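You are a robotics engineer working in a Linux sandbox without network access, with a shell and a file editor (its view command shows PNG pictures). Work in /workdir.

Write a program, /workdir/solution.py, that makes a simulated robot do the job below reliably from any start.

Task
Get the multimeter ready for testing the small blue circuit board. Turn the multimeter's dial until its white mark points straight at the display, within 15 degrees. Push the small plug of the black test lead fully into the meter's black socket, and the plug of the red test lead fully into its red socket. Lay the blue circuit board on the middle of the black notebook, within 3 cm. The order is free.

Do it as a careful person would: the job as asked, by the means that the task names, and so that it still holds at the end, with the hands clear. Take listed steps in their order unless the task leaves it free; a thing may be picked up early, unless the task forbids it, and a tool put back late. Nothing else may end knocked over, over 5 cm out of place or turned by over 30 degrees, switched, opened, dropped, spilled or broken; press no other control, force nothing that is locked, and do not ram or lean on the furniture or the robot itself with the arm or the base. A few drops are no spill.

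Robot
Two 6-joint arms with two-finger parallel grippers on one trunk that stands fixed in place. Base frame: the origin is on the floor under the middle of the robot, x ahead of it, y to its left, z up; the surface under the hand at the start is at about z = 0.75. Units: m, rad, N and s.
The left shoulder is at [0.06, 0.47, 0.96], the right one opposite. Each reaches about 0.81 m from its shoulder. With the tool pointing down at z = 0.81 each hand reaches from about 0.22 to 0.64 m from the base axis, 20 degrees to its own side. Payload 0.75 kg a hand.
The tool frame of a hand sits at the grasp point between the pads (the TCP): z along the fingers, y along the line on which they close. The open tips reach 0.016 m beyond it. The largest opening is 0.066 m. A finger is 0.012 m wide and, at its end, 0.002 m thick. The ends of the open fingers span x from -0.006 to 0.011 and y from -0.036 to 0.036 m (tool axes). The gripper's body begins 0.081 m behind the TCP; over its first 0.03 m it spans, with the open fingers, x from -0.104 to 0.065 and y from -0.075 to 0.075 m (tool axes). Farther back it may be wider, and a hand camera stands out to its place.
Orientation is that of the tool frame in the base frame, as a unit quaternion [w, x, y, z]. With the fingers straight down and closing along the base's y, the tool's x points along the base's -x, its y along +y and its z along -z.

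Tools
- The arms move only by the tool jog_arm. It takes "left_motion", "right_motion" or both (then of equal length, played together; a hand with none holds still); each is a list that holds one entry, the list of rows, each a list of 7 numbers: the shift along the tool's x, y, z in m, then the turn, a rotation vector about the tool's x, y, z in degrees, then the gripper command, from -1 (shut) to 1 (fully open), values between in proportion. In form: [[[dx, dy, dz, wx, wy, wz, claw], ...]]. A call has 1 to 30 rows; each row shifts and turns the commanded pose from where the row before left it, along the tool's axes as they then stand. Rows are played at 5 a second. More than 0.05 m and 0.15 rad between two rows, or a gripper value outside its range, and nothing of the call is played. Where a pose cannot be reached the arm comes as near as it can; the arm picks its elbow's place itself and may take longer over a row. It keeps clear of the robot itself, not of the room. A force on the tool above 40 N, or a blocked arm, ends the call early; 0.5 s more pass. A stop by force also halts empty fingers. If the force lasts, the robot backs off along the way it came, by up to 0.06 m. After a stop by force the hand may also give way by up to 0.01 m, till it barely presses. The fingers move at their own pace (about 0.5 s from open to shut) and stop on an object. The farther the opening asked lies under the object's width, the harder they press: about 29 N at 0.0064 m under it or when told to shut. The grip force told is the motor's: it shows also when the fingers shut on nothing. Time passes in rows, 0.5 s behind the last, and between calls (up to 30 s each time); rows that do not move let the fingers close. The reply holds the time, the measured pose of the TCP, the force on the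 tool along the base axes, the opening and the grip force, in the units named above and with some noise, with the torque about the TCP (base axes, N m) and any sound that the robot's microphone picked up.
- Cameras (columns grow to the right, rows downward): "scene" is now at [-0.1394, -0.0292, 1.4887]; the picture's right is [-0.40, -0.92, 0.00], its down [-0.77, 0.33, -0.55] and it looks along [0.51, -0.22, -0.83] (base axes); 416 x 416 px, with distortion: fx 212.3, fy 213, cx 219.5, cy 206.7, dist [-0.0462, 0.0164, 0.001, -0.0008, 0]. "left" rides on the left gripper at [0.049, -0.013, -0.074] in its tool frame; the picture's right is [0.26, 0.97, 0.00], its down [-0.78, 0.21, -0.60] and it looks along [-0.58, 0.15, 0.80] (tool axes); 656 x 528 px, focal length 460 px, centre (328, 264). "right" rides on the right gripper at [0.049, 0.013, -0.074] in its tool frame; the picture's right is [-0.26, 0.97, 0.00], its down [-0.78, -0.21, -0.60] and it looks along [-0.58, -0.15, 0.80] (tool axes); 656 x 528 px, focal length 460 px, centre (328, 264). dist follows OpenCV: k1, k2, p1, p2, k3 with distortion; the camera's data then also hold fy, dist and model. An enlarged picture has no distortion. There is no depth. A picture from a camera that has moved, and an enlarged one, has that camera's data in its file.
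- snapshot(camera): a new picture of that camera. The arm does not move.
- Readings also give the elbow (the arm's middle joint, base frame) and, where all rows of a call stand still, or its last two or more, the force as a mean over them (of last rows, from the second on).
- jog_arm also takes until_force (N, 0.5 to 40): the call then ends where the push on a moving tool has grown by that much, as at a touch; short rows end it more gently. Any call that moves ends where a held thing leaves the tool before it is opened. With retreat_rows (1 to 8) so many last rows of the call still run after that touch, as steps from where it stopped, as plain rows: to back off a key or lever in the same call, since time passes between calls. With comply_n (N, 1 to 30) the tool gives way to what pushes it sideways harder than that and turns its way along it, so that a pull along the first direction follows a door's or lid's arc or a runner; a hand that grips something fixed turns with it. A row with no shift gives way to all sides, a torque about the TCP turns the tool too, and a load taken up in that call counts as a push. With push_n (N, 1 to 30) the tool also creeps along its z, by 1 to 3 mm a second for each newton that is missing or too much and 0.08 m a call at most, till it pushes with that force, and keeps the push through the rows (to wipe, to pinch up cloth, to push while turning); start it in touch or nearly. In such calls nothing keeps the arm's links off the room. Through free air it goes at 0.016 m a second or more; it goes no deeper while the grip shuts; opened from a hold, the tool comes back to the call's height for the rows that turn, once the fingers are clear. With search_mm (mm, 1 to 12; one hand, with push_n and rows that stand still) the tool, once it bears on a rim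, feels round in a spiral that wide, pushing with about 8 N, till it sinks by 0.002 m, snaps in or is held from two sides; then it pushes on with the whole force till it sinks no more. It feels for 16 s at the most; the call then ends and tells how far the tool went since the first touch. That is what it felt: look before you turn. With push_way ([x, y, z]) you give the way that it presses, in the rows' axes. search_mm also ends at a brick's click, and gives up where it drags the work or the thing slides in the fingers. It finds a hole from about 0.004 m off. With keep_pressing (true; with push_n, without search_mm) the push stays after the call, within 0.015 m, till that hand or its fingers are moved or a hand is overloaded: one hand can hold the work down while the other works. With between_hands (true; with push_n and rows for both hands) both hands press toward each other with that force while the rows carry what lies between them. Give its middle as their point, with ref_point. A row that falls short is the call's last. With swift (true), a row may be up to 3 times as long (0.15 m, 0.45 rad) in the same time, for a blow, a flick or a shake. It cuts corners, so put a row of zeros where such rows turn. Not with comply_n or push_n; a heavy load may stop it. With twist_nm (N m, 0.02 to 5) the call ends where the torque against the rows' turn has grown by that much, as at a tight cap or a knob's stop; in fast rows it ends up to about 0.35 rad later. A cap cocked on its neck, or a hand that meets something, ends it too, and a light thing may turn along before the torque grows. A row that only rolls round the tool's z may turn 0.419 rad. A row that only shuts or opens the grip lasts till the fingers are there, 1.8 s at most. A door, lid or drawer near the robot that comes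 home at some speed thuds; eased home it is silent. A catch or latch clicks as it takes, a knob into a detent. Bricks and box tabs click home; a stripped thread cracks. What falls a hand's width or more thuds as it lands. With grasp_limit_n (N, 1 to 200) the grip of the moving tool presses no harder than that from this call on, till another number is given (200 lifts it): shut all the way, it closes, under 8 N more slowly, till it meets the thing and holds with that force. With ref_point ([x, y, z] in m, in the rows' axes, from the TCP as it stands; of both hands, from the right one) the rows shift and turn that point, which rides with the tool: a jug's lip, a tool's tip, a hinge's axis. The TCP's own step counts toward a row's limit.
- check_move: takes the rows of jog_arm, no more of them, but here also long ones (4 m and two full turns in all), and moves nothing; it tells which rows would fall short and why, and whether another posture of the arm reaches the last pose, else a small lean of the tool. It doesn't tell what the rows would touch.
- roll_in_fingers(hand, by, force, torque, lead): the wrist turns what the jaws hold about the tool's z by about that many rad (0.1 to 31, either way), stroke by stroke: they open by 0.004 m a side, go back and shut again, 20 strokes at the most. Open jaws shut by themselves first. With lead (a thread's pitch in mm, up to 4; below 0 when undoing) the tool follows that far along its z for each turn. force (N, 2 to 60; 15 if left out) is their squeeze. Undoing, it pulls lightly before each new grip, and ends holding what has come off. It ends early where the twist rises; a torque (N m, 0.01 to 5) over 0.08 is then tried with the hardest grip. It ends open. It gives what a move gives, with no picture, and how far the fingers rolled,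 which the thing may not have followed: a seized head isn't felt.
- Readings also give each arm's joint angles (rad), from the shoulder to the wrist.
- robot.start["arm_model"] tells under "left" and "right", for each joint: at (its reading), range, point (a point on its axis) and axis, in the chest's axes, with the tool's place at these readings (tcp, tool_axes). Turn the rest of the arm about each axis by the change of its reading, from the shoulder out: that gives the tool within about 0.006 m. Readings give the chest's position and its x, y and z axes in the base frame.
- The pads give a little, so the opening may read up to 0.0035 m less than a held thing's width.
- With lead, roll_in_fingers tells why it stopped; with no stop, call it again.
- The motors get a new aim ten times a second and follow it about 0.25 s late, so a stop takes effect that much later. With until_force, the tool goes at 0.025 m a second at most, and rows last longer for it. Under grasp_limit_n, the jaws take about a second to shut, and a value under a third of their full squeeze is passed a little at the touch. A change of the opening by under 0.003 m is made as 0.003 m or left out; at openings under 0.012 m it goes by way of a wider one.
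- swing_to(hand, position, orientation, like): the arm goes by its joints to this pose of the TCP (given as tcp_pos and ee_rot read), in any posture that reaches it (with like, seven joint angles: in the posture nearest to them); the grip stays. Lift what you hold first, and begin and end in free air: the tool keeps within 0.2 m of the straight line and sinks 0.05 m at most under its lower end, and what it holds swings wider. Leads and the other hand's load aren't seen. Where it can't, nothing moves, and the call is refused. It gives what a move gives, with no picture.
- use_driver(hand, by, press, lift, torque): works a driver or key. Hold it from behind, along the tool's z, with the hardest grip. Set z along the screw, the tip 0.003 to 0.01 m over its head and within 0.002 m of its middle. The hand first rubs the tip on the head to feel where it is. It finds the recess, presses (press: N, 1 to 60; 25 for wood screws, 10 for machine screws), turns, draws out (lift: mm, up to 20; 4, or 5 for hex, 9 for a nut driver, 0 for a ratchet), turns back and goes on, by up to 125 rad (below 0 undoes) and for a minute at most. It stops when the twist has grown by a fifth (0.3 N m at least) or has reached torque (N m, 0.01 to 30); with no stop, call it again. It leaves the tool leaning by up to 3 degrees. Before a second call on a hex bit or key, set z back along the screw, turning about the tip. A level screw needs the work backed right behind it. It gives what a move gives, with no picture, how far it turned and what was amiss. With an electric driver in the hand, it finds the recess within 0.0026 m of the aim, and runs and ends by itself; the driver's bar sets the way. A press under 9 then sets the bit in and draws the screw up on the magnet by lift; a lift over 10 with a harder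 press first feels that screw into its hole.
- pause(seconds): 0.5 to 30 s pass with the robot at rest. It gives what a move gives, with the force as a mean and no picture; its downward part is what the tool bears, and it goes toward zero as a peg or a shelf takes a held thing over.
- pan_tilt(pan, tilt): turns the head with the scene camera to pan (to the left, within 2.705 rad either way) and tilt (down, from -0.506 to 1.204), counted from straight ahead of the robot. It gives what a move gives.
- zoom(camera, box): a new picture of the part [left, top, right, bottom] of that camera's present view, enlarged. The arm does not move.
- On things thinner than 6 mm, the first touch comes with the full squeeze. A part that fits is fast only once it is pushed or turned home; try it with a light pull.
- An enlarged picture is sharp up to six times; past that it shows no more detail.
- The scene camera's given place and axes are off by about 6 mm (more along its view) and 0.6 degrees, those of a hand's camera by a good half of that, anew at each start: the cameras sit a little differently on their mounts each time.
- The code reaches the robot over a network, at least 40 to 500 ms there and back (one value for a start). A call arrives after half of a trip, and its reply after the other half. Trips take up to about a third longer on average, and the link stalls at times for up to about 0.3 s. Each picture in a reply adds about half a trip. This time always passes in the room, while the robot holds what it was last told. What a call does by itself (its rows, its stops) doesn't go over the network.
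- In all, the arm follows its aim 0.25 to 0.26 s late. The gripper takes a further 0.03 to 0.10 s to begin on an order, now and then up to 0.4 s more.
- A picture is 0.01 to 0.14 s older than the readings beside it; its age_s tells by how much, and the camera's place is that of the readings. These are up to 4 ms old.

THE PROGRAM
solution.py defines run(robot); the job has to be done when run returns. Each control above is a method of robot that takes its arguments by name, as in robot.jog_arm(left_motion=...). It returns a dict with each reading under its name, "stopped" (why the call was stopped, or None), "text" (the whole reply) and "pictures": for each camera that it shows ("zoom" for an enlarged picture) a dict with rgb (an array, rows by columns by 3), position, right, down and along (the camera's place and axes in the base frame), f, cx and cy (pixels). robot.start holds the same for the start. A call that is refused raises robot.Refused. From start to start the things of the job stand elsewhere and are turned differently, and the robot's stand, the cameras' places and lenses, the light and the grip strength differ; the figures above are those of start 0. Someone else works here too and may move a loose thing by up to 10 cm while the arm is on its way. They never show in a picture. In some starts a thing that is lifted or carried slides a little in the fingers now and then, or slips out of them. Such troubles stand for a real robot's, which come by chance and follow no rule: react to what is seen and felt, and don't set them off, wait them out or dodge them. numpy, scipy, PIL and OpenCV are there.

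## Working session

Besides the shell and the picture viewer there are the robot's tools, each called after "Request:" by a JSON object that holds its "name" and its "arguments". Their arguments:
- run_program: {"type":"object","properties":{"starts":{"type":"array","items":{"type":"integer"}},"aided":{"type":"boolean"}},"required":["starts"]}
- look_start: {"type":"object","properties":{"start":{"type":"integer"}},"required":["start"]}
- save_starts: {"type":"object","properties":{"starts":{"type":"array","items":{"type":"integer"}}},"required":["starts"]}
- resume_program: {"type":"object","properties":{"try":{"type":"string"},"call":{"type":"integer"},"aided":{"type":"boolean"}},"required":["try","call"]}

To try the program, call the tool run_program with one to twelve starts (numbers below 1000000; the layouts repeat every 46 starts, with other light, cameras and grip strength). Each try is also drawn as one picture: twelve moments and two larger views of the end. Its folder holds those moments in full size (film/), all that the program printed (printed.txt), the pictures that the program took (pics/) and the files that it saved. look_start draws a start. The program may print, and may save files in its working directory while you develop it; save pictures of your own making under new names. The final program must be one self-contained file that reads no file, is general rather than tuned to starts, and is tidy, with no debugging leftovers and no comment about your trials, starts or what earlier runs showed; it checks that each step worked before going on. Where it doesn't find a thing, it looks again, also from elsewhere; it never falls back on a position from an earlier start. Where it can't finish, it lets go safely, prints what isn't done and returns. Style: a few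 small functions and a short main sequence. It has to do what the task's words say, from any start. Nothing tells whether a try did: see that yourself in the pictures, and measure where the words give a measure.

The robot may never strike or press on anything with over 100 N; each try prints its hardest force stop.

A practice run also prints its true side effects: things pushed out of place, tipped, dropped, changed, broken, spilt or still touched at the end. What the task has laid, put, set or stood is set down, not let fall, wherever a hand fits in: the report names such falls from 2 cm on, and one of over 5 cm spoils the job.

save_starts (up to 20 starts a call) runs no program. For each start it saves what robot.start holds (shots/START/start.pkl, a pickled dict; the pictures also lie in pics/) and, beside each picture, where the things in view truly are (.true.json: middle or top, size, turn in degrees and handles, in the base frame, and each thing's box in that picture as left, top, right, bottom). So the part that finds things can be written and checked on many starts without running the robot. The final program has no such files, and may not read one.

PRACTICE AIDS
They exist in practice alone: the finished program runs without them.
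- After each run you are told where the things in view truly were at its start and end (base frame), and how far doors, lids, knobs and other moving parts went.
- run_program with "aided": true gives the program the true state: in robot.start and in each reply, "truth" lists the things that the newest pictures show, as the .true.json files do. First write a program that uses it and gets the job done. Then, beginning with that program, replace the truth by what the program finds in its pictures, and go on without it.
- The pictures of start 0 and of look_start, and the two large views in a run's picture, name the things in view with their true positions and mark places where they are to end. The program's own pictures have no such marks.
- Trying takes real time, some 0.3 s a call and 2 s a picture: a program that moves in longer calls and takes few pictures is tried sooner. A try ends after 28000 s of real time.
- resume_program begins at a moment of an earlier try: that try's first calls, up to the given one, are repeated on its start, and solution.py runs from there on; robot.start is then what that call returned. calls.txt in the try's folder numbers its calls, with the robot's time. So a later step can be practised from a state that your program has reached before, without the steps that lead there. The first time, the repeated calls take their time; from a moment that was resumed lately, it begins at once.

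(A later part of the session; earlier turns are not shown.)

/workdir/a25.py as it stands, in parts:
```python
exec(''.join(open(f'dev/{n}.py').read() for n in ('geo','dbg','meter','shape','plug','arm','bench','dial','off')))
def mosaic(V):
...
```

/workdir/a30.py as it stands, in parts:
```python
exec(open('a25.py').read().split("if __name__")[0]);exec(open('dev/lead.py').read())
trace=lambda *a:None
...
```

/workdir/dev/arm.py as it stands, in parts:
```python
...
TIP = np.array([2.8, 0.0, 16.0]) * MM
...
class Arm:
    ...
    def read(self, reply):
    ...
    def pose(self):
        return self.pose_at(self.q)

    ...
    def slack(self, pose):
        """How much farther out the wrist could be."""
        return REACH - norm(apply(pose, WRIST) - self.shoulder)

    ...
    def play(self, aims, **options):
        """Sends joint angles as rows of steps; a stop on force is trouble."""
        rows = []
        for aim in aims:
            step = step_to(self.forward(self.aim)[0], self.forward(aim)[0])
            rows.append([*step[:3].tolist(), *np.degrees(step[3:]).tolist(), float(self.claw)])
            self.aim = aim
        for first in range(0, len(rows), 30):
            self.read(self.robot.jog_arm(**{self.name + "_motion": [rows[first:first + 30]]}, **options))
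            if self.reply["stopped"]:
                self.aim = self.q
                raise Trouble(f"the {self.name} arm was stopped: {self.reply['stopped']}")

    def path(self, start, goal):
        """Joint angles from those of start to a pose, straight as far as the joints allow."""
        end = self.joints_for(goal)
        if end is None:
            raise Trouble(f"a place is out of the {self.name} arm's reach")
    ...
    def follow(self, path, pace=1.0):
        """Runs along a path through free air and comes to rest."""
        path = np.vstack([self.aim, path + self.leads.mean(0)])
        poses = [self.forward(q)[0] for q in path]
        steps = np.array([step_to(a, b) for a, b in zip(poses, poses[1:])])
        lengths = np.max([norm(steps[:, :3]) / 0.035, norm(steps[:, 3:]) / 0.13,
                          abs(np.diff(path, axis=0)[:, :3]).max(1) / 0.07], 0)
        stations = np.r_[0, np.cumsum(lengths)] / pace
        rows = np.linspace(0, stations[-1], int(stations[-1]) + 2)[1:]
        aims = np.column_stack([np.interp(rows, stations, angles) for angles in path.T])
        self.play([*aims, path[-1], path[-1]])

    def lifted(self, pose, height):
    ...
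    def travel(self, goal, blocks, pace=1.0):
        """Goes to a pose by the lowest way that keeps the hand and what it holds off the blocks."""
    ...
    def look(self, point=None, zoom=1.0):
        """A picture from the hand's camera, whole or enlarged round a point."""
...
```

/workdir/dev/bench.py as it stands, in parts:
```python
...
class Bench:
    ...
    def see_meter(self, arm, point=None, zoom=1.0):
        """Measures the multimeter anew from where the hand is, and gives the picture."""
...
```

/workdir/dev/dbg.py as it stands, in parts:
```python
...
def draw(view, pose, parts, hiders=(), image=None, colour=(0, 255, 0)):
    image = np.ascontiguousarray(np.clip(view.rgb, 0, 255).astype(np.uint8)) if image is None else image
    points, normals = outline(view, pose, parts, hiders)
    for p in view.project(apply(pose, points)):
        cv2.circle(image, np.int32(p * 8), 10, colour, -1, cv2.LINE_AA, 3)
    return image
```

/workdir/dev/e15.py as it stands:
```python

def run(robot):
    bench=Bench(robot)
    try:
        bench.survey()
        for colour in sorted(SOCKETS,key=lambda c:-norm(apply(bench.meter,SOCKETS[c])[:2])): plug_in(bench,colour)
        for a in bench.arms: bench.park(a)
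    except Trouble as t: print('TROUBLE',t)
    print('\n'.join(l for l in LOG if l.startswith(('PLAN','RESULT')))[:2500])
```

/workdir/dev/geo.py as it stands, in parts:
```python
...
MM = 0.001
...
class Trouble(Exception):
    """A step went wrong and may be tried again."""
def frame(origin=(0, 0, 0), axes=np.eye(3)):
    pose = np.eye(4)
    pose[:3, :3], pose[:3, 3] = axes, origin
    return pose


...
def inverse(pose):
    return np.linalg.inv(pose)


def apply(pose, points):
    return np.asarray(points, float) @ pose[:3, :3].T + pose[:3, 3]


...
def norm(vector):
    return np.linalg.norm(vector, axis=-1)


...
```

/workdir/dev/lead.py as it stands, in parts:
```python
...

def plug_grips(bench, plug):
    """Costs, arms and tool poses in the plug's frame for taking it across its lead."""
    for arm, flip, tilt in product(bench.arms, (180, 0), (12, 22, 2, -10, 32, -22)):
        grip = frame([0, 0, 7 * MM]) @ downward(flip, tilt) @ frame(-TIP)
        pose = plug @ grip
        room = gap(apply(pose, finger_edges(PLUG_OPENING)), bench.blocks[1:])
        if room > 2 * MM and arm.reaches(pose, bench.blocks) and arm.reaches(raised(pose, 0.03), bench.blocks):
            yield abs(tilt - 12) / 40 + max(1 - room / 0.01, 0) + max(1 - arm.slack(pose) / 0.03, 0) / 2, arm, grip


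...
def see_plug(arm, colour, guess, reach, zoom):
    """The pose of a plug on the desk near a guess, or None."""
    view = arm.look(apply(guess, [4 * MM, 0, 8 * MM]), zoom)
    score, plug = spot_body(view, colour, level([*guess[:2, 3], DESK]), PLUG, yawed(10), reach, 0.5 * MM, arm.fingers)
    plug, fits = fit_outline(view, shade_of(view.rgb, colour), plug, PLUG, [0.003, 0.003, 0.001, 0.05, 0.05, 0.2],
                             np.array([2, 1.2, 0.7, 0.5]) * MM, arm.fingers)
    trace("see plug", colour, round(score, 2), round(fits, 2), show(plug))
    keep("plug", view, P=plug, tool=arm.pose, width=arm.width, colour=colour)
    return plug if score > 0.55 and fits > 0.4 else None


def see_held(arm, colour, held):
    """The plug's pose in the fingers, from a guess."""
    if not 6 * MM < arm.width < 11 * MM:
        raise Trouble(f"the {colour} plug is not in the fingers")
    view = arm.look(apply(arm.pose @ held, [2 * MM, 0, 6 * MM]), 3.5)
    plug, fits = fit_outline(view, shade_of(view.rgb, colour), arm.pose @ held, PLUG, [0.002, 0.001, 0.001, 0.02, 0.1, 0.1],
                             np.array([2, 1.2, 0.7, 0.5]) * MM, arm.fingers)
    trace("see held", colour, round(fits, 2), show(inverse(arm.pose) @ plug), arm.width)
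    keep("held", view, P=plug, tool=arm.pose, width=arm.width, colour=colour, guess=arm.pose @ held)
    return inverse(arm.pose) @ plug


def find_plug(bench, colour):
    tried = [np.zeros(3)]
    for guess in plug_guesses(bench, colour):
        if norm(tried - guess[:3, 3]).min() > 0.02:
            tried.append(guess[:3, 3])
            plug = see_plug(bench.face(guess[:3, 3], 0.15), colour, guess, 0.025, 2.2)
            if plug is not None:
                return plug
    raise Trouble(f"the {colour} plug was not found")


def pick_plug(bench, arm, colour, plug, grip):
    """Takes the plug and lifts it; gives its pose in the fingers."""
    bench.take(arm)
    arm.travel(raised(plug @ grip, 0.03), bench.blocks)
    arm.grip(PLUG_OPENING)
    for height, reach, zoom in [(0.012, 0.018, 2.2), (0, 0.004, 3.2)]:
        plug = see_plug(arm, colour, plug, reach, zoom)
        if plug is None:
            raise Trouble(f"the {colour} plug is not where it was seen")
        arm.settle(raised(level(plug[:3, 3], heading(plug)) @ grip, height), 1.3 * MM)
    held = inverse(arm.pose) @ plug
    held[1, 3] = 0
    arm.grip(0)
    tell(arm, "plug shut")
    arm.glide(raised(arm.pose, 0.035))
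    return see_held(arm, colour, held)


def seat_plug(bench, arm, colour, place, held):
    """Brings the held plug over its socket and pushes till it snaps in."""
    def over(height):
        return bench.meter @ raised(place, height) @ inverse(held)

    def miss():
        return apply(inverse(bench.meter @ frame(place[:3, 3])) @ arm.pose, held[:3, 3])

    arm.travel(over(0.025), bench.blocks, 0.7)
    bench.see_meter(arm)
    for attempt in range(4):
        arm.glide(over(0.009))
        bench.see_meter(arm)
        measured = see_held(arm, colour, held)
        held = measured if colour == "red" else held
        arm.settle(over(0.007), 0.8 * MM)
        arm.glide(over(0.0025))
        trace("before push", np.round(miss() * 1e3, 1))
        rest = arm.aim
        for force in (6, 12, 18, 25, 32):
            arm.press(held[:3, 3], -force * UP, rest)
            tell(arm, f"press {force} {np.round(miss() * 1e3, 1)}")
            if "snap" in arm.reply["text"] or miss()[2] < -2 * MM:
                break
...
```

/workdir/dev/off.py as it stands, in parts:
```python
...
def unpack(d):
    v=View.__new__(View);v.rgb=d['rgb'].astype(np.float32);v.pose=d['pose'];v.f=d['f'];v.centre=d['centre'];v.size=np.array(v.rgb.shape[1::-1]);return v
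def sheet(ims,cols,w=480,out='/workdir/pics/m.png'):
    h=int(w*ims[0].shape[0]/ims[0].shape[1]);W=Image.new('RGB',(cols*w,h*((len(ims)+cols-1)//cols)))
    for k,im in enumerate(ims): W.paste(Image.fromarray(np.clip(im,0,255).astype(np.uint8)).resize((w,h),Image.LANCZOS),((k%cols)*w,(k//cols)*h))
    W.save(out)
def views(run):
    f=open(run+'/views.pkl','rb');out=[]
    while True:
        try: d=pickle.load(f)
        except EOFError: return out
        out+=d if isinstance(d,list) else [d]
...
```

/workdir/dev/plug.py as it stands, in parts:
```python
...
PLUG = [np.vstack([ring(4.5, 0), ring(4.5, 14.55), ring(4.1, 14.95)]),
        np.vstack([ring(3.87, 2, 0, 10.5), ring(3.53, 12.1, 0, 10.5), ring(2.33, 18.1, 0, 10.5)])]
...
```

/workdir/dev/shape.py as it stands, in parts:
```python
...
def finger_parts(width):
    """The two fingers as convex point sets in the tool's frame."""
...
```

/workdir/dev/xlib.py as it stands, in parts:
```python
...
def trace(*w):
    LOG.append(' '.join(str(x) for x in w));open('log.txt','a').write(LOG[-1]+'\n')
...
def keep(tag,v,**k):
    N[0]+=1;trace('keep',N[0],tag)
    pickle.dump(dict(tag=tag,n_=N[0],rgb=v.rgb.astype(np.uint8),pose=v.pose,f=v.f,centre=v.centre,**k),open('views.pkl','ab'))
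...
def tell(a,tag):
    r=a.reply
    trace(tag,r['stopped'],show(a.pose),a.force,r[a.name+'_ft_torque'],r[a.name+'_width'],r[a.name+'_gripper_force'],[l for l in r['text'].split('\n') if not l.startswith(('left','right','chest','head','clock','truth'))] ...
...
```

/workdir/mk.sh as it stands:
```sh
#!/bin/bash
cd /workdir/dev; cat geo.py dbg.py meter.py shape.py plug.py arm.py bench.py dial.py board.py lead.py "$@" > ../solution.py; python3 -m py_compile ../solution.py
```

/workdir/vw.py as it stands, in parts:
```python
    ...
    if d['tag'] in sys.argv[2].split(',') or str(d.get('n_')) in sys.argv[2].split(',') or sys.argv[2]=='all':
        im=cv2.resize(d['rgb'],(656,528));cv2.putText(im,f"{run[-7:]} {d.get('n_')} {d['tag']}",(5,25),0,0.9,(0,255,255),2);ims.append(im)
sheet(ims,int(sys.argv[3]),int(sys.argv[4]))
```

Request:
{"name": "run_program", "arguments": {"starts": [1,12], "aided": true}}

```text
start 1: the program ran to its end; ended at 123 s after 55 calls; force stops 1, the hardest at 40 N; side effects: plug black is still touched; picture: runs/024_start1/film.png
truly, at the start (base frame, m): range dial middle [0.417, 0.065, 0.78], turned to 45.0 degrees (shut 0.0, open 270.0); multimeter middle [0.417, 0.069, 0.763], turned 4.0 degrees; test lead plug middle [0.38, -0.029, 0.757], turned -94.0 degrees; salvaged circuit board middle [0.42, -0.127, 0.754], turned -109.0 degrees; notebook middle [0.583, -0.048, 0.756], turned -89.0 degrees; test probe middle [0.341, -0.21, 0.756], turned -90.0 degrees; spare circuit board middle [0.42, -0.19, 0.754], turned -90.0 degrees; test lead middle [0.35, 0.198, 0.752]; test probe middle [0.403, 0.24, 0.755], turned -89.0 degrees; ruler middle [0.476, -0.31, 0.751], turned -90.0 degrees; glass fuse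 middle [0.542, -0.253, 0.757], turned -98.0 degrees; small battery middle [0.529, 0.188, 0.759], turned -78.0 degrees; case screw middle [0.552, 0.107, 0.756], turned 50.0 degrees; small battery middle [0.511, 0.246, 0.759], turned -87.0 degrees; case screw middle [0.566, 0.097, 0.756], turned -50.0 degrees; steel parts dish middle [0.35, -0.43, 0.771], turned -90.0 degrees
truly, at the end (base frame, m): range dial middle [0.417, 0.066, 0.78], turned to 45.0 degrees (shut 0.0, open 270.0); test lead plug middle [0.43, 0.014, 0.786], turned 49.0 degrees; multimeter middle [0.417, 0.07, 0.763], turned 4.0 degrees; salvaged circuit board middle [0.42, -0.127, 0.754], turned -109.0 degrees; notebook middle [0.583, -0.048, 0.756], turned -89.0 degrees; case screw middle [0.552, 0.107, 0.756], turned 50.0 degrees; case screw middle [0.566, 0.097, 0.756], turned -50.0 degrees; screw tray middle [0.575, 0.1, 0.756], turned -94.0 degrees; case screw middle [0.579, 0.106, 0.756], turned 5.0 degrees; small battery middle [0.529, 0.188, 0.759], turned -78.0 degrees; test lead middle [0.252, -0.026, 0.72]; test lead middle [0.35, 0.198, 0.752]; spare circuit board middle [0.42, -0.19, 0.754], turned -90.0 degrees; small battery middle [0.574, 0.189, 0.759], turned -98.0 degrees; test probe middle [0.342, -0.21, 0.756], turned -89.0 degrees; test probe middle [0.403, 0.24, 0.755], turned -89.0 degrees
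truly, parts that move: range dial turns from 0 (shut) to 270 (open) degrees: 45 at the start, 45 to 45 on the way, 45 at the end
TROUBLE the right arm was stopped: stopped in row 4 (right hand): the force on the tool passed its limit at 40 N (the readings are from after the stop); the commanded pose is now the measured one
PLAN black 0.3 right flip 180 tilt 12 swing -45

start 12: the program ran to its end; ended at 206 s after 109 calls; force stops 0; side effects: none; picture: runs/024_start12/film.png
truly, at the start (base frame, m): range dial middle [0.442, -0.011, 0.78], turned to 45.0 degrees (shut 0.0, open 270.0); test lead plug middle [0.391, -0.122, 0.757], turned 53.0 degrees; multimeter middle [0.442, -0.007, 0.763], turned -1.0 degrees; test lead plug middle [0.297, 0.095, 0.757], turned 104.0 degrees; salvaged circuit board middle [0.435, -0.119, 0.754], turned 0.0 degrees; notebook middle [0.64, -0.118, 0.756], turned 94.0 degrees; test probe middle [0.342, -0.26, 0.755], turned -90.0 degrees; spare circuit board middle [0.42, -0.24, 0.754], turned -90.0 degrees; test lead middle [0.323, -0.005, 0.753]; test lead middle [0.351, 0.17, 0.752]; ruler middle [0.476, -0.36, 0.751], turned -90.0 degrees; glass fuse middle [0.542, -0.303, 0.757], turned -98.0 degrees; test probe middle [0.402, 0.19, 0.755], turned -90.0 degrees; blown fuse middle [0.582, -0.304, 0.757], turned -88.0 degrees; steel parts dish middle [0.35, -0.48, 0.771], turned -90.0 degrees; power resistor middle [0.536, -0.408, 0.758], turned -84.0 degrees
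truly, at the end (base frame, m): range dial middle [0.443, -0.01, 0.78], turned to 45.0 degrees (shut 0.0, open 270.0); test lead plug middle [0.453, -0.063, 0.784], turned 59.0 degrees; multimeter middle [0.443, -0.006, 0.763], turned -1.0 degrees; test lead plug middle [0.455, -0.039, 0.784], turned -77.0 degrees; salvaged circuit board middle [0.435, -0.119, 0.754], turned 0.0 degrees; notebook middle [0.64, -0.118, 0.756], turned 94.0 degrees; test probe middle [0.342, -0.26, 0.755], turned -90.0 degrees; steel parts dish middle [0.35, -0.48, 0.771], turned -90.0 degrees; test probe middle [0.402, 0.19, 0.755], turned -90.0 degrees; test lead middle [0.372, 0.166, 0.756]; spare circuit board middle [0.42, -0.24, 0.754], turned -90.0 degrees; ruler middle [0.476, -0.36, 0.751], turned -90.0 degrees; small battery middle [0.511, 0.196, 0.759], turned -87.0 degrees; glass fuse middle [0.542, -0.303, 0.757], turned -98.0 degrees; power resistor middle [0.536, -0.408, 0.758], turned -84.0 degrees; small battery middle [0.545, 0.195, 0.759], turned -91.0 degrees
truly, parts that move: range dial turns from 0 (shut) to 270 (open) degrees: 45 at the start, 45 to 45 on the way, 45 at the end
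PLAN black 0.05 right flip 180 tilt 12 swing -30
RESULT black right 0 True 12 [-1.2 -0.7  0.7] [-0.4  0.   0.8]
PLAN red 0.62 left flip 180 tilt 22 swing 15
RESULT red left 0 True 12 [-0.2  1.4  1.2] [-2.2  3.8  3.7]
```

```bash
cd /workdir && grep -v "^keep" runs/024_start1/log.txt | tail -32 | cut -c1-200; echo; grep -v "^keep" runs/024_start12/log.txt | grep -v "offsets\|travel" | cut -c1-170 | tail -75
cat > vw2.py <<'E'
exec(''.join(open(f'dev/{n}.py').read() for n in ('geo','dbg','meter','shape','plug','off')))
ims=[]
for run in sys.argv[1].split(','):
  for d in views(run):
    if d['tag'] in sys.argv[2].split(',') or str(d.get('n_')) in sys.argv[2].split(',') or sys.argv[2]=='all':
        v=unpack(d);im=d['rgb'].copy()
        if len(sys.argv)>5: im=np.uint8(255*(im/255.)**float(sys.argv[5]))
        if 'P' in d and 'tool' in d: im=draw(v,d['P'],PLUG,[apply(d['tool'],p) for p in finger_parts(d['width'])],im)
        im=cv2.resize(im,(656,528));cv2.putText(im,f"{run[-7:]} {d.get('n_')} {d['tag']}",(5,25),0,0.9,(0,255,255),2);ims.append(im)
sheet(ims,int(sys.argv[3]),int(sys.argv[4]))
E
python3 vw2.py runs/024_start12,runs/024_start1 plug,held,seated 5 390 0.7
```

```text
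  travel left 0.81 [ 250.  320. 1000.] yaw 135.0 z [ 0. -0. -1.]
  travel right 0.81 [400.9   9.1 853.3] yaw -124.3 z [ 0.098  0.144 -0.985]
sight 47 [421.   52.3 767. ] yaw 5.7 z [-0.031  0.077  0.997]
offsets [-15.6  -4.7  -3.3  68.4 -36.3   9.3   4.1   9.3  10.9] [0.4]
  travel right 0.81 [367.9  50.5 853.4] yaw 127.5 z [ 0.238  0.349 -0.906]
sight 45 [423.   69.1 776.7] yaw 3.3 z [0.001 0.001 1.   ]
offsets [-17.1  -7.2   2.8  71.5 -40.5   7.1   4.    9.6  10.2] [0.9 1. ]
  travel right 0.81 [436.1  29.1 863. ] yaw -16.0 z [ 0.238  0.349 -0.906]
sight 38 [424.4  67.8 776.5] yaw 3.1 z [-0.002 -0.003  1.   ]
offsets [-16.4  -7.8   3.8  70.2 -39.1   9.    3.9   9.3   8.8] [1.1 0.9 1.6]
  travel right 0.81 [390.6  -6.  837.6] yaw -124.3 z [ 0.238  0.349 -0.906]
sight 44 [422.2  65.8 775.5] yaw 3.3 z [0.005 0.    1.   ]
offsets [-15.8  -3.5  -4.5  69.2 -35.5   9.5   4.4  10.    9.9] [0.8 1.6 1.8 1.1]
mount right [-1.7  0.3  1.1] [0.74 0.74 0.75 0.74 0.76]
offsets [-15.3  -5.   -4.2  68.1 -35.6   8.4   5.   11.   11.7] [0.3 1.  0.9 0.4]
  travel right 0.81 [302.2  24.7 803.2] yaw -101.8 z [ 0.042  0.204 -0.978]
see plug black 0.86 0.83 [306.9  35.2 751.1] yaw -100.9 z [ 0.    -0.05   0.999]
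   glide [ -1.8  93.1 -90.9  17.2  13.3 -22.6] [ 1.1 -3.9 -2.8] [ -1.2  10.8 -13.9  12.1   4.4  -8.1]
   glide [  1.3   1.8 -12.9  11.6   6.4  -3.1] [ 0.  -1.9 -2.6] [ 2.7  5.8 -6.8 10.1 -2.6 -4.1]
   glide [ 0.2 -3.9 -0.7  5.  -3.1  0.9] [-0.1  0.  -1.4] [  2.5 -35.8  -1.7   6.6  -8.7  -3.6]
   glide [-0.  -4.8  4.7 -0.5 -3.7  1.3] [ 0.1  0.1 -1.8] [  1.2 -34.8   5.9  11.5  -2.5  -6.8]
see plug black 0.87 0.79 [306.4  34.7 751.8] yaw -100.8 z [-0.003 -0.048  0.999]
   glide [ -1.   14.7   7.2   6.  -22.3  -4.4] [ 1.  -0.7  0. ] [-1.2  8.4  5.4 11.8 -5.1 -6. ]
plug shut None [307.4  33.3 774.8] yaw -100.9 z [ 0.039  0.203 -0.978] [-5.6 -9.5  4.9] [0.35, -0.27, 0.02] 0.0078 28.2 []
   glide [ -0.  -60.9 -12.2  -4.4  72.9   7. ] [-0.1 -1.4 -2.5] [ -1.8 -33.8  -7.5   9.3   0.7  -7.2]
see held black 0.64 [ 3.   0.4 22.6] yaw 0.1 z [-0.156 -0.003 -0.988] 0.0078
  travel right 0.84 [440.8  20.3 824.5] yaw -131.5 z [ 0.106  0.115 -0.988]
sight 30 [424.1  70.9 776.7] yaw 3.5 z [0.001 0.001 1.   ]
   glide [ -1.8  46.   -7.   -1.8 -23.4   8.7] [ 1.2  1.  -1.9] [ -0.7  -5.8  15.6   1.3 -11.    6.3]
sight 27 [424.   70.8 777.1] yaw 3.5 z [0.002 0.003 1.   ]
see held black 0.33 [ 3.5  0.1 22.7] yaw 0.7 z [-0.211 -0.007 -0.977] 0.0078
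   glide [ 1.4 -8.9 16.2 -2.8 -4.2  9.2] [-0.   1.9 -0.6] [ -0.  -40.5  19.5   5.3  -9.9   1.6]

survey 0.68 [449.   0. 776.] yaw 0.0 z [0. 0. 1.] [(array([0.41, 0.3 ]), array([0.9 , 0.58]))]
survey 0.68 [449.   0. 776.] yaw 0.0 z [0. 0. 1.] [(array([0.41, 0.3 ]), array([0.9 , 0.58]))]
guess None 0.69 [ 399.4 -108.2  750. ] yaw -120.0 z [0. 0. 1.]
sight 47 [441.1 -13.7 775.8] yaw 5.4 z [-0.026  0.049  0.998]
sight 47 [444.3  -5.7 776.3] yaw 2.3 z [-0.014  0.008  1.   ]
sight 32 [442.7  -6.1 775.2] yaw 0.2 z [-0.013  0.001  1.   ]
sight 51 [443.1  -6.1 775.7] yaw -0.1 z [ 0.003 -0.     1.   ]
mount right [-0.3 -0.1  2.5] [0.93 0.93 0.93 0.93 0.93]
see plug black 0.66 0.72 [ 395.8 -111.9  752.4] yaw -126.3 z [0.002 0.026 1.   ]
PLAN black 0.05 right flip 180 tilt 12 swing -30
see plug black 0.82 0.81 [ 396.  -112.1  752.1] yaw -126.4 z [-0.003 -0.002  1.   ]
   glide [  3.    7.9  26.9   6.4 -52.8   2.1] [ 2.   0.1 -1.8] [ 3.   1.7 11.5  8.9 -4.1 -4.8]
   glide [ 0.5 -7.3  6.5  8.4  0.9 -2.7] [ 1.2  0.9 -0.7] [  3.5 -35.1  12.4  -1.6  -3.6   4.7]
   glide [ 1.  -4.1  4.8 -2.1  1.4  6.9] [ 0.8 -1.  -0.5] [  3.  -33.5   7.1   7.8  -0.9  -4.7]
   glide [ 0.3 -0.8 -0.5  8.3  1.1 -2.7] [ 0.4 -0.7 -0.3] [  2.1 -33.2   7.1   7.6  -1.8  -6.9]
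see plug black 0.83 0.77 [ 396.  -111.9  752.3] yaw -126.4 z [-0.007 -0.006  1.   ]
   glide [ -0.4  25.4   0.7   9.6 -26.5  -7.1] [ 0.3 -0.8 -0.9] [ 2.4  4.7  6.4  5.8 -3.  -0.9]
plug shut None [ 395.9 -113.2  774.4] yaw -125.9 z [ 0.125  0.164 -0.979] [-0.2  0.4  5.7] [-0.23, 0.31, -0.05] 0.0077 32.7 []
   glide [  0.  -72.5 -10.4  -3.7  82.9   4.8] [0.3 0.9 0.7] [  2.5 -31.8  -1.1  -0.5   1.3   6.3]
see held black 0.51 [ 3.3  0.7 22.3] yaw 0.2 z [-0.184 -0.008 -0.983] 0.0077
sight 38 [442.7  -4.9 776.7] yaw 0.3 z [0.004 0.    1.   ]
   glide [ -3.6  45.4 -10.1   5.2 -27.2  -0.9] [-0.7  0.7 -3. ] [-4.7 -1.8  2.7  3.6 -3.5 -2.1]
sight 31 [442.7  -4.7 777. ] yaw 0.3 z [0.005 0.002 1.   ]
see held black 0.2 [ 2.7  0.4 22.9] yaw 1.0 z [-0.209 -0.009 -0.978] 0.0077
   glide [-2.  -2.4 -0.2  1.4  1.6 -4.7] [ 0.4 -0.3 -1.1] [ -2.9 -34.6   3.1   6.    0.9   0.9]
   glide [-0.4 -2.1  0.2  3.8  1.6 -1.7] [-0.4 -0.7 -0.9] [ -1.5 -34.5   4.    0.8  -4.5   7.8]
   glide [ 1.  -2.   1.1 -1.9 -3.8  5.2] [-0.3 -0.2  0.1] [  2.5 -33.6  10.4   3.2  -9.   -2.2]
   glide [ -0.2   5.9   5.7   0.7 -14.9   0.4] [0.6 0.8 1.9] [ 2.   3.1 13.3  4.2 -8.5 -0.3]
before push [0.6 0.8 4.4]
press 6 [-0.4  0.7  2.3] None [457.1 -53.9 802.5] yaw -118.9 z [ 0.089  0.154 -0.984] [ 0.6  0.6 10.5] [0.06, 0.03, -0.05] 0.0077 32.9 []
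press 12 [-0.4  0.1  1.2] None [457.1 -54.4 801.4] yaw -118.9 z [ 0.088  0.153 -0.984] [ 4.7  4.4 12.9] [-0.08, 0.08, -0.03] 0.0077 33.1 ['heard: snap']
sight 30 [443.3  -4.  777.9] yaw 0.7 z [0.003 0.003 1.   ]
see held black 0.18 [ 2.3  0.4 22.4] yaw 1.4 z [-0.214 -0.01  -0.977] 0.0077
RESULT black right 0 True 12 [-1.2 -0.7  0.7] [-0.4  0.   0.8]
   glide [  0.  -37.  -17.7  -1.7  54.6   3.3] [-0.6 -0.  -4. ] [ -0.1 -43.1   7.5   1.2  -7.1   4.4]
sight 44 [443.9  -3.  776.1] yaw 0.7 z [ 0.006 -0.     1.   ]
survey 0.63 [450.   1. 776.] yaw 0.0 z [0. 0. 1.] [(array([0.41, 0.3 ]), array([0.9 , 0.58]))]
guess None 0.77 [300.3 111.4 750. ] yaw -80.0 z [0. 0. 1.]
sight 29 [437.  -10.7 781.7] yaw 0.9 z [0.034 0.044 0.998]
sight 46 [451.4  -2.7 779.1] yaw -0.0 z [-0.009  0.008  1.   ]
sight 46 [451.2   5.9 775. ] yaw 2.8 z [0.002 0.004 1.   ]
sight 47 [447.4   1.4 776.7] yaw 3.7 z [-0.001 -0.002  1.   ]
mount left [-3.3  0.6  2.5] [0.84 0.83 0.84 0.83 0.84]
see plug red 0.8 0.69 [300.5 111.1 754.2] yaw -74.1 z [-0.016 -0.069  0.997]
PLAN red 0.62 left flip 180 tilt 22 swing 15
see plug red 0.8 0.89 [304.  108.8 752.7] yaw -74.1 z [-0.021 -0.039  0.999]
   glide [ -0.5  65.4 -16.4  -4.7 -30.3   7.2] [-1.1 -0.2  0.9] [ 2.2 14.6 -7.3 -2.6 -0.8 -5.3]
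   glide [-1.4  5.6 -6.3 -2.1  4.2 -3.3] [ 0.6  0.7 -0.6] [-0.3 11.5 -6.1 -1.8  1.2 -1.3]
see plug red 0.78 0.86 [303.  109.1 752.3] yaw -74.4 z [-0.018 -0.039  0.999]
   glide [  4.5  21.6   3.6  -2.  -24.4   1.2] [ 0.6  0.2 -0.2] [ 3.1 12.5  2.7  0.2  0.5 -6.6]
plug shut None [304.2 106.1 774.8] yaw -74.6 z [-0.099  0.36  -0.928] [0.8 0.9 5.7] [-0.09, -0.08, 0.03] 0.0077 32.9 []
   glide [ -0.  -65.   -7.3   1.3  71.9  -7.6] [ 0.9 -1.7  1.3] [  2.2 -29.2  -0.9   0.9  -0.5  -7.7]
see held red 0.71 [ 5.3 -1.5 22.1] yaw 1.7 z [-0.339 -0.023 -0.941] 0.0077
sight 16 [446.6   1.6 775.7] yaw 1.2 z [ 0.03  -0.005  1.   ]
   glide [ -5.9  66.7 -42.9  19.5  16.7 -19.2] [-1.5  0.8 -1.5] [ -1.5  15.2 -14.7  -3.7   2.8  -5.4]
sight 25 [446.2   2.  777.1] yaw 1.9 z [ 0.009 -0.008  1.   ]
see held red 0.46 [ 7.7 -0.4 20.7] yaw -0.6 z [-0.372 -0.001 -0.928] 0.0077
   glide [   9.   -46.2   98.2  -10.9 -105.2  -36.1] [-0.4  1.7 -4.2] [  4.5 -38.4   7.8  -1.7  -8.   -6. ]
   glide [ 1.8 -8.   3.7 -1.  -6.2 -0.2] [-1.1  1.5 -3. ] [  4.  -34.7  -1.   -2.1  -3.6  -0.5]
   glide [ 0.5 -1.2 -6.6 -1.4  0.7  5.4] [ 0.1 -1.   1.6] [  4.3 -33.6  -4.2  -7.   -5.8  -4.5]
   glide [ 0.9  0.4  3.5 -6.3 -1.5 -1.2] [-2.4  1.  -4.4] [  2.2   8.5  -0.4  -2.4  -7.  -10.8]
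   glide [ -1.2   1.5  -0.1  -0.2 -12.2  -9.6] [-0.1 -0.9 -0. ] [-2.1  9.9  1.7 -4.4 -2.8 -1.2]
before push [-0.1 -0.9  2.5]
press 6 [0.1 0.7 2.4] None [462.1 -31.3 801.8] yaw 105.7 z [ 0.097 -0.34  -0.935] [-15.1  16.4  10.2] [-0.4, -0.17, 0.12] 0.0077 32.2 []
press 12 [0.2 1.8 0.8] None [461.8 -30.5 800.2] yaw 104.9 z [ 0.107 -0.333 -0.937] [ 3.1 -7.1 15.6] [-0.32, -0.05, -0.01] 0.0077 33.3 ['heard: snap']
sight 27 [446.4   2.6 777.2] yaw 1.6 z [ 0.014 -0.008  1.   ]
see held red 0.69 [ 9.4 -1.7 17.3] yaw 0.1 z [-0.421  0.036 -0.906] 0.0077
RESULT red left 0 True 12 [-0.2  1.4  1.2] [-2.2  3.8  3.7]
   glide [  0.  -34.4 -17.9  -5.6  51.5  10.5] [-0.7 -0.3 -0.5] [  1.5 -33.3 -10.   -8.3   3.    6.9]
sight 35 [449.2   1.3 776.6] yaw 1.8 z [ 0.007 -0.006  1.   ]
```

View /workdir/pics/m.png

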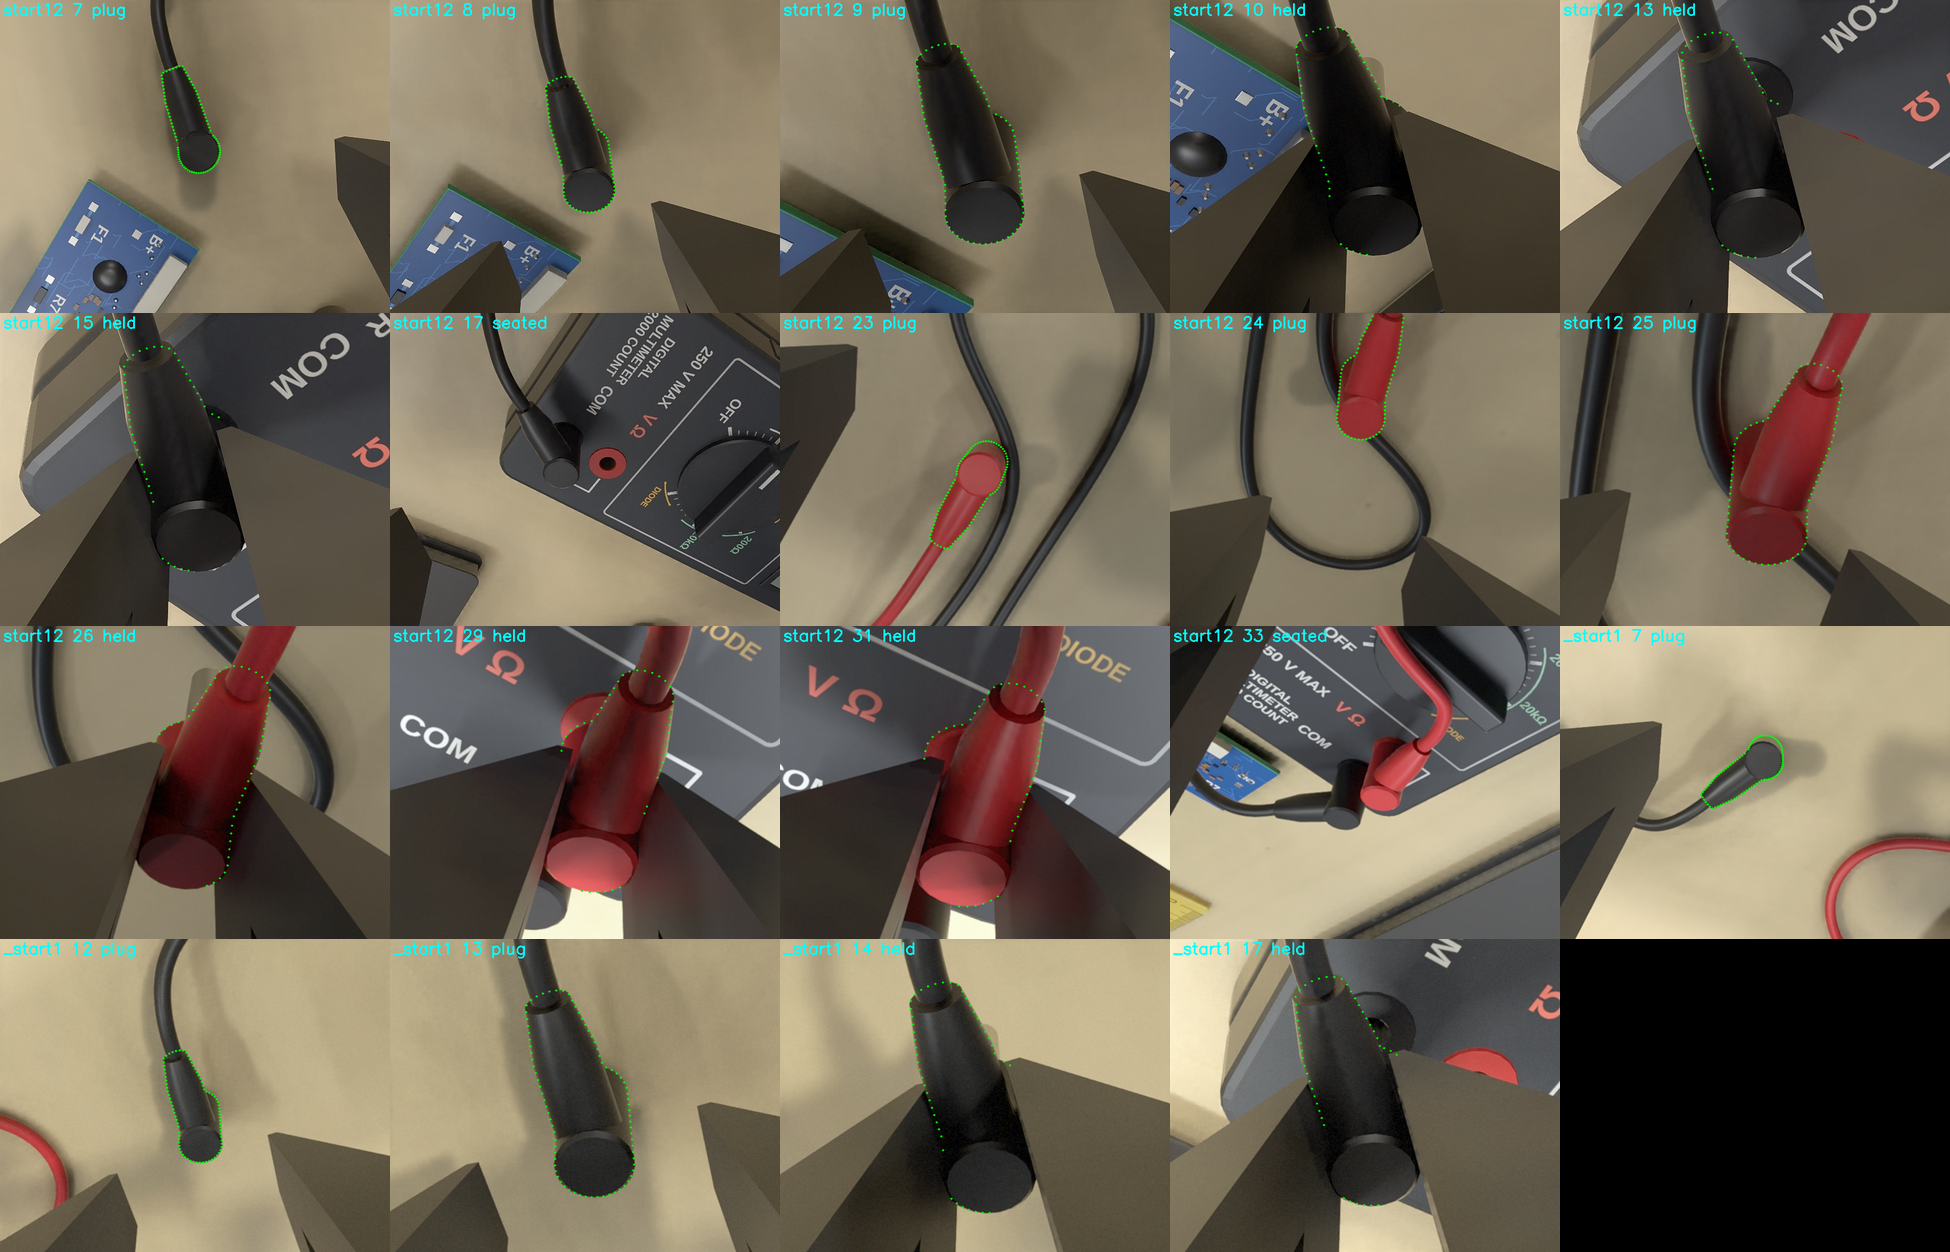

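```bash
cd /workdir && python3 - <<'E'
s=open('dev/arm.py').read()
s=s.replace('''        """Sends joint angles as rows of steps; a stop on force is trouble."""''','''        """Sends joint angles as rows of steps and tells whether all were played. A stop on force is
        trouble, except with the arm stretched, where the joints' friction alone can read that high."""''')
s=s.replace('''                self.aim = self.q
                raise Trouble(f"the {self.name} arm was stopped: {self.reply['stopped']}")
''','''                self.aim = self.q
                trace("STOP", self.name, self.force, round(self.slack(self.pose), 3), self.reply["stopped"])
                if self.slack(self.pose) > 0.07:
                    raise Trouble(f"the {self.name} arm was stopped: {self.reply['stopped']}")
                return False
        return True
''')
s=s.replace('''        self.play([*aims, path[-1], path[-1]])
''','''        if not self.play([*aims, path[-1], path[-1]]) and norm(self.pose[:3, 3] - poses[-1][:3, 3]) > 0.03:
            raise Trouble(f"the {self.name} arm was stopped on its way")
''')
open('dev/arm.py','w').write(s)
s=open('dev/lead.py').read()
s=s.replace("max(1 - arm.slack(pose) / 0.03, 0) / 2, arm, grip","strain(arm, pose) + FLIP * (flip == 180), arm, grip").replace("max(1 - arm.slack(pose) / 0.03, 0) / 2","2 * strain(arm, pose)")
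s=s.replace('''def plug_grips(''','''FLIP = 0.4
def strain(arm, pose):
    """A cost for working with a stretched arm."""
    return max(1 - arm.slack(pose) / 0.08, 0) ** 2


def plug_grips(''')
a=s.index("def see_held");b=s.index("def find_plug")
s=s[:a]+'''def see_held(arm, colour, held, tag="", **k):
    """The plug's pose in the fingers, from a guess."""
    if not 6 * MM < arm.width < 11 * MM:
        raise Trouble(f"the {colour} plug is not in the fingers")
    view = arm.look(apply(arm.pose, TIP), 2.6)
    keep("held", view, P=arm.pose @ held, tool=arm.pose, width=arm.width, colour=colour, stage=tag, **k)
    return held


'''+s[b:]
s=s.replace("[0.003, 0.003, 0.001, 0.05, 0.05, 0.2]","[0.003, 0.003, 0.0001, 0.05, 0.05, 0.2]")
s=s.replace('''    tell(arm, "plug shut")
''','''    tell(arm, "plug shut")
    see_held(arm, colour, held, "shut")
''').replace("return see_held(arm, colour, held)","return see_held(arm, colour, held, 'lifted')")
s=s.replace('''    bench.see_meter(arm)
    for attempt''','''    bench.see_meter(arm)
    see_held(arm, colour, held, 'hover')
    for attempt, shift in enumerate((0, 2, -2, 4)):
        place = place0 @ frame([shift * MM, 0, 0])
        XX''').replace("        XX in range(4):\n","").replace("    arm.travel(over(0.025)","    place0 = place\n    arm.travel(over(0.025)")
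s=s.replace('''        measured = see_held(arm, colour, held)
        held = measured if colour == "red" else held
''','')
s=s.replace('''        measured = see_held(arm, colour, held)
        trace("RESULT", colour, arm.name, attempt, snapped, force, np.round(miss() * 1e3, 1), np.round(apply(inverse(bench.meter @ frame(place[:3, 3])) @ arm.pose, measured[:3, 3]) * 1e3, 1))''','''        see_held(arm, colour, held, 'pushed', snapped=snapped, socket=bench.meter @ place0)
        trace("RESULT", colour, arm.name, attempt, snapped, force, np.round(apply(inverse(bench.meter @ place0) @ arm.pose, held[:3, 3]) * 1e3, 1), round(arm.slack(arm.pose), 3))''')
open('dev/lead.py','w').write(s)
E
sed -n '/def seat_plug/,/^def plug_in/p' dev/lead.py; sed -i "s/('PLAN','RESULT')/('PLAN','RESULT','STOP')/" dev/e15.py; ./mk.sh xlib.py e15.py
```

```text
def seat_plug(bench, arm, colour, place, held):
    """Brings the held plug over its socket and pushes till it snaps in."""
    def over(height):
        return bench.meter @ raised(place, height) @ inverse(held)

    def miss():
        return apply(inverse(bench.meter @ frame(place[:3, 3])) @ arm.pose, held[:3, 3])

    place0 = place
    arm.travel(over(0.025), bench.blocks, 0.7)
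    bench.see_meter(arm)
    see_held(arm, colour, held, 'hover')
    for attempt, shift in enumerate((0, 2, -2, 4)):
        place = place0 @ frame([shift * MM, 0, 0])
        arm.glide(over(0.009))
        bench.see_meter(arm)
        arm.settle(over(0.007), 0.8 * MM)
        arm.glide(over(0.0025))
        trace("before push", np.round(miss() * 1e3, 1))
        rest = arm.aim
        for force in (6, 12, 18, 25, 32):
            arm.press(held[:3, 3], -force * UP, rest)
            tell(arm, f"press {force} {np.round(miss() * 1e3, 1)}")
            if "snap" in arm.reply["text"] or miss()[2] < -2 * MM:
                break
        snapped = "snap" in arm.reply["text"]
        arm.play([arm.q + arm.leads.mean(0)])
        bench.see_meter(arm)
        see_held(arm, colour, held, 'pushed', snapped=snapped, socket=bench.meter @ place0)
        trace("RESULT", colour, arm.name, attempt, snapped, force, np.round(apply(inverse(bench.meter @ place0) @ arm.pose, held[:3, 3]) * 1e3, 1), round(arm.slack(arm.pose), 3))
        if snapped:
            arm.grip(14 * MM)
            arm.glide(raised(arm.pose, 0.025))
            arm.grip(OPENING)
            bench.seated[colour] = place
            return
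        arm.glide(raised(arm.pose, 0.007))
    raise Trouble(f"the {colour} plug does not go in")


def plug_in(bench, colour):
```

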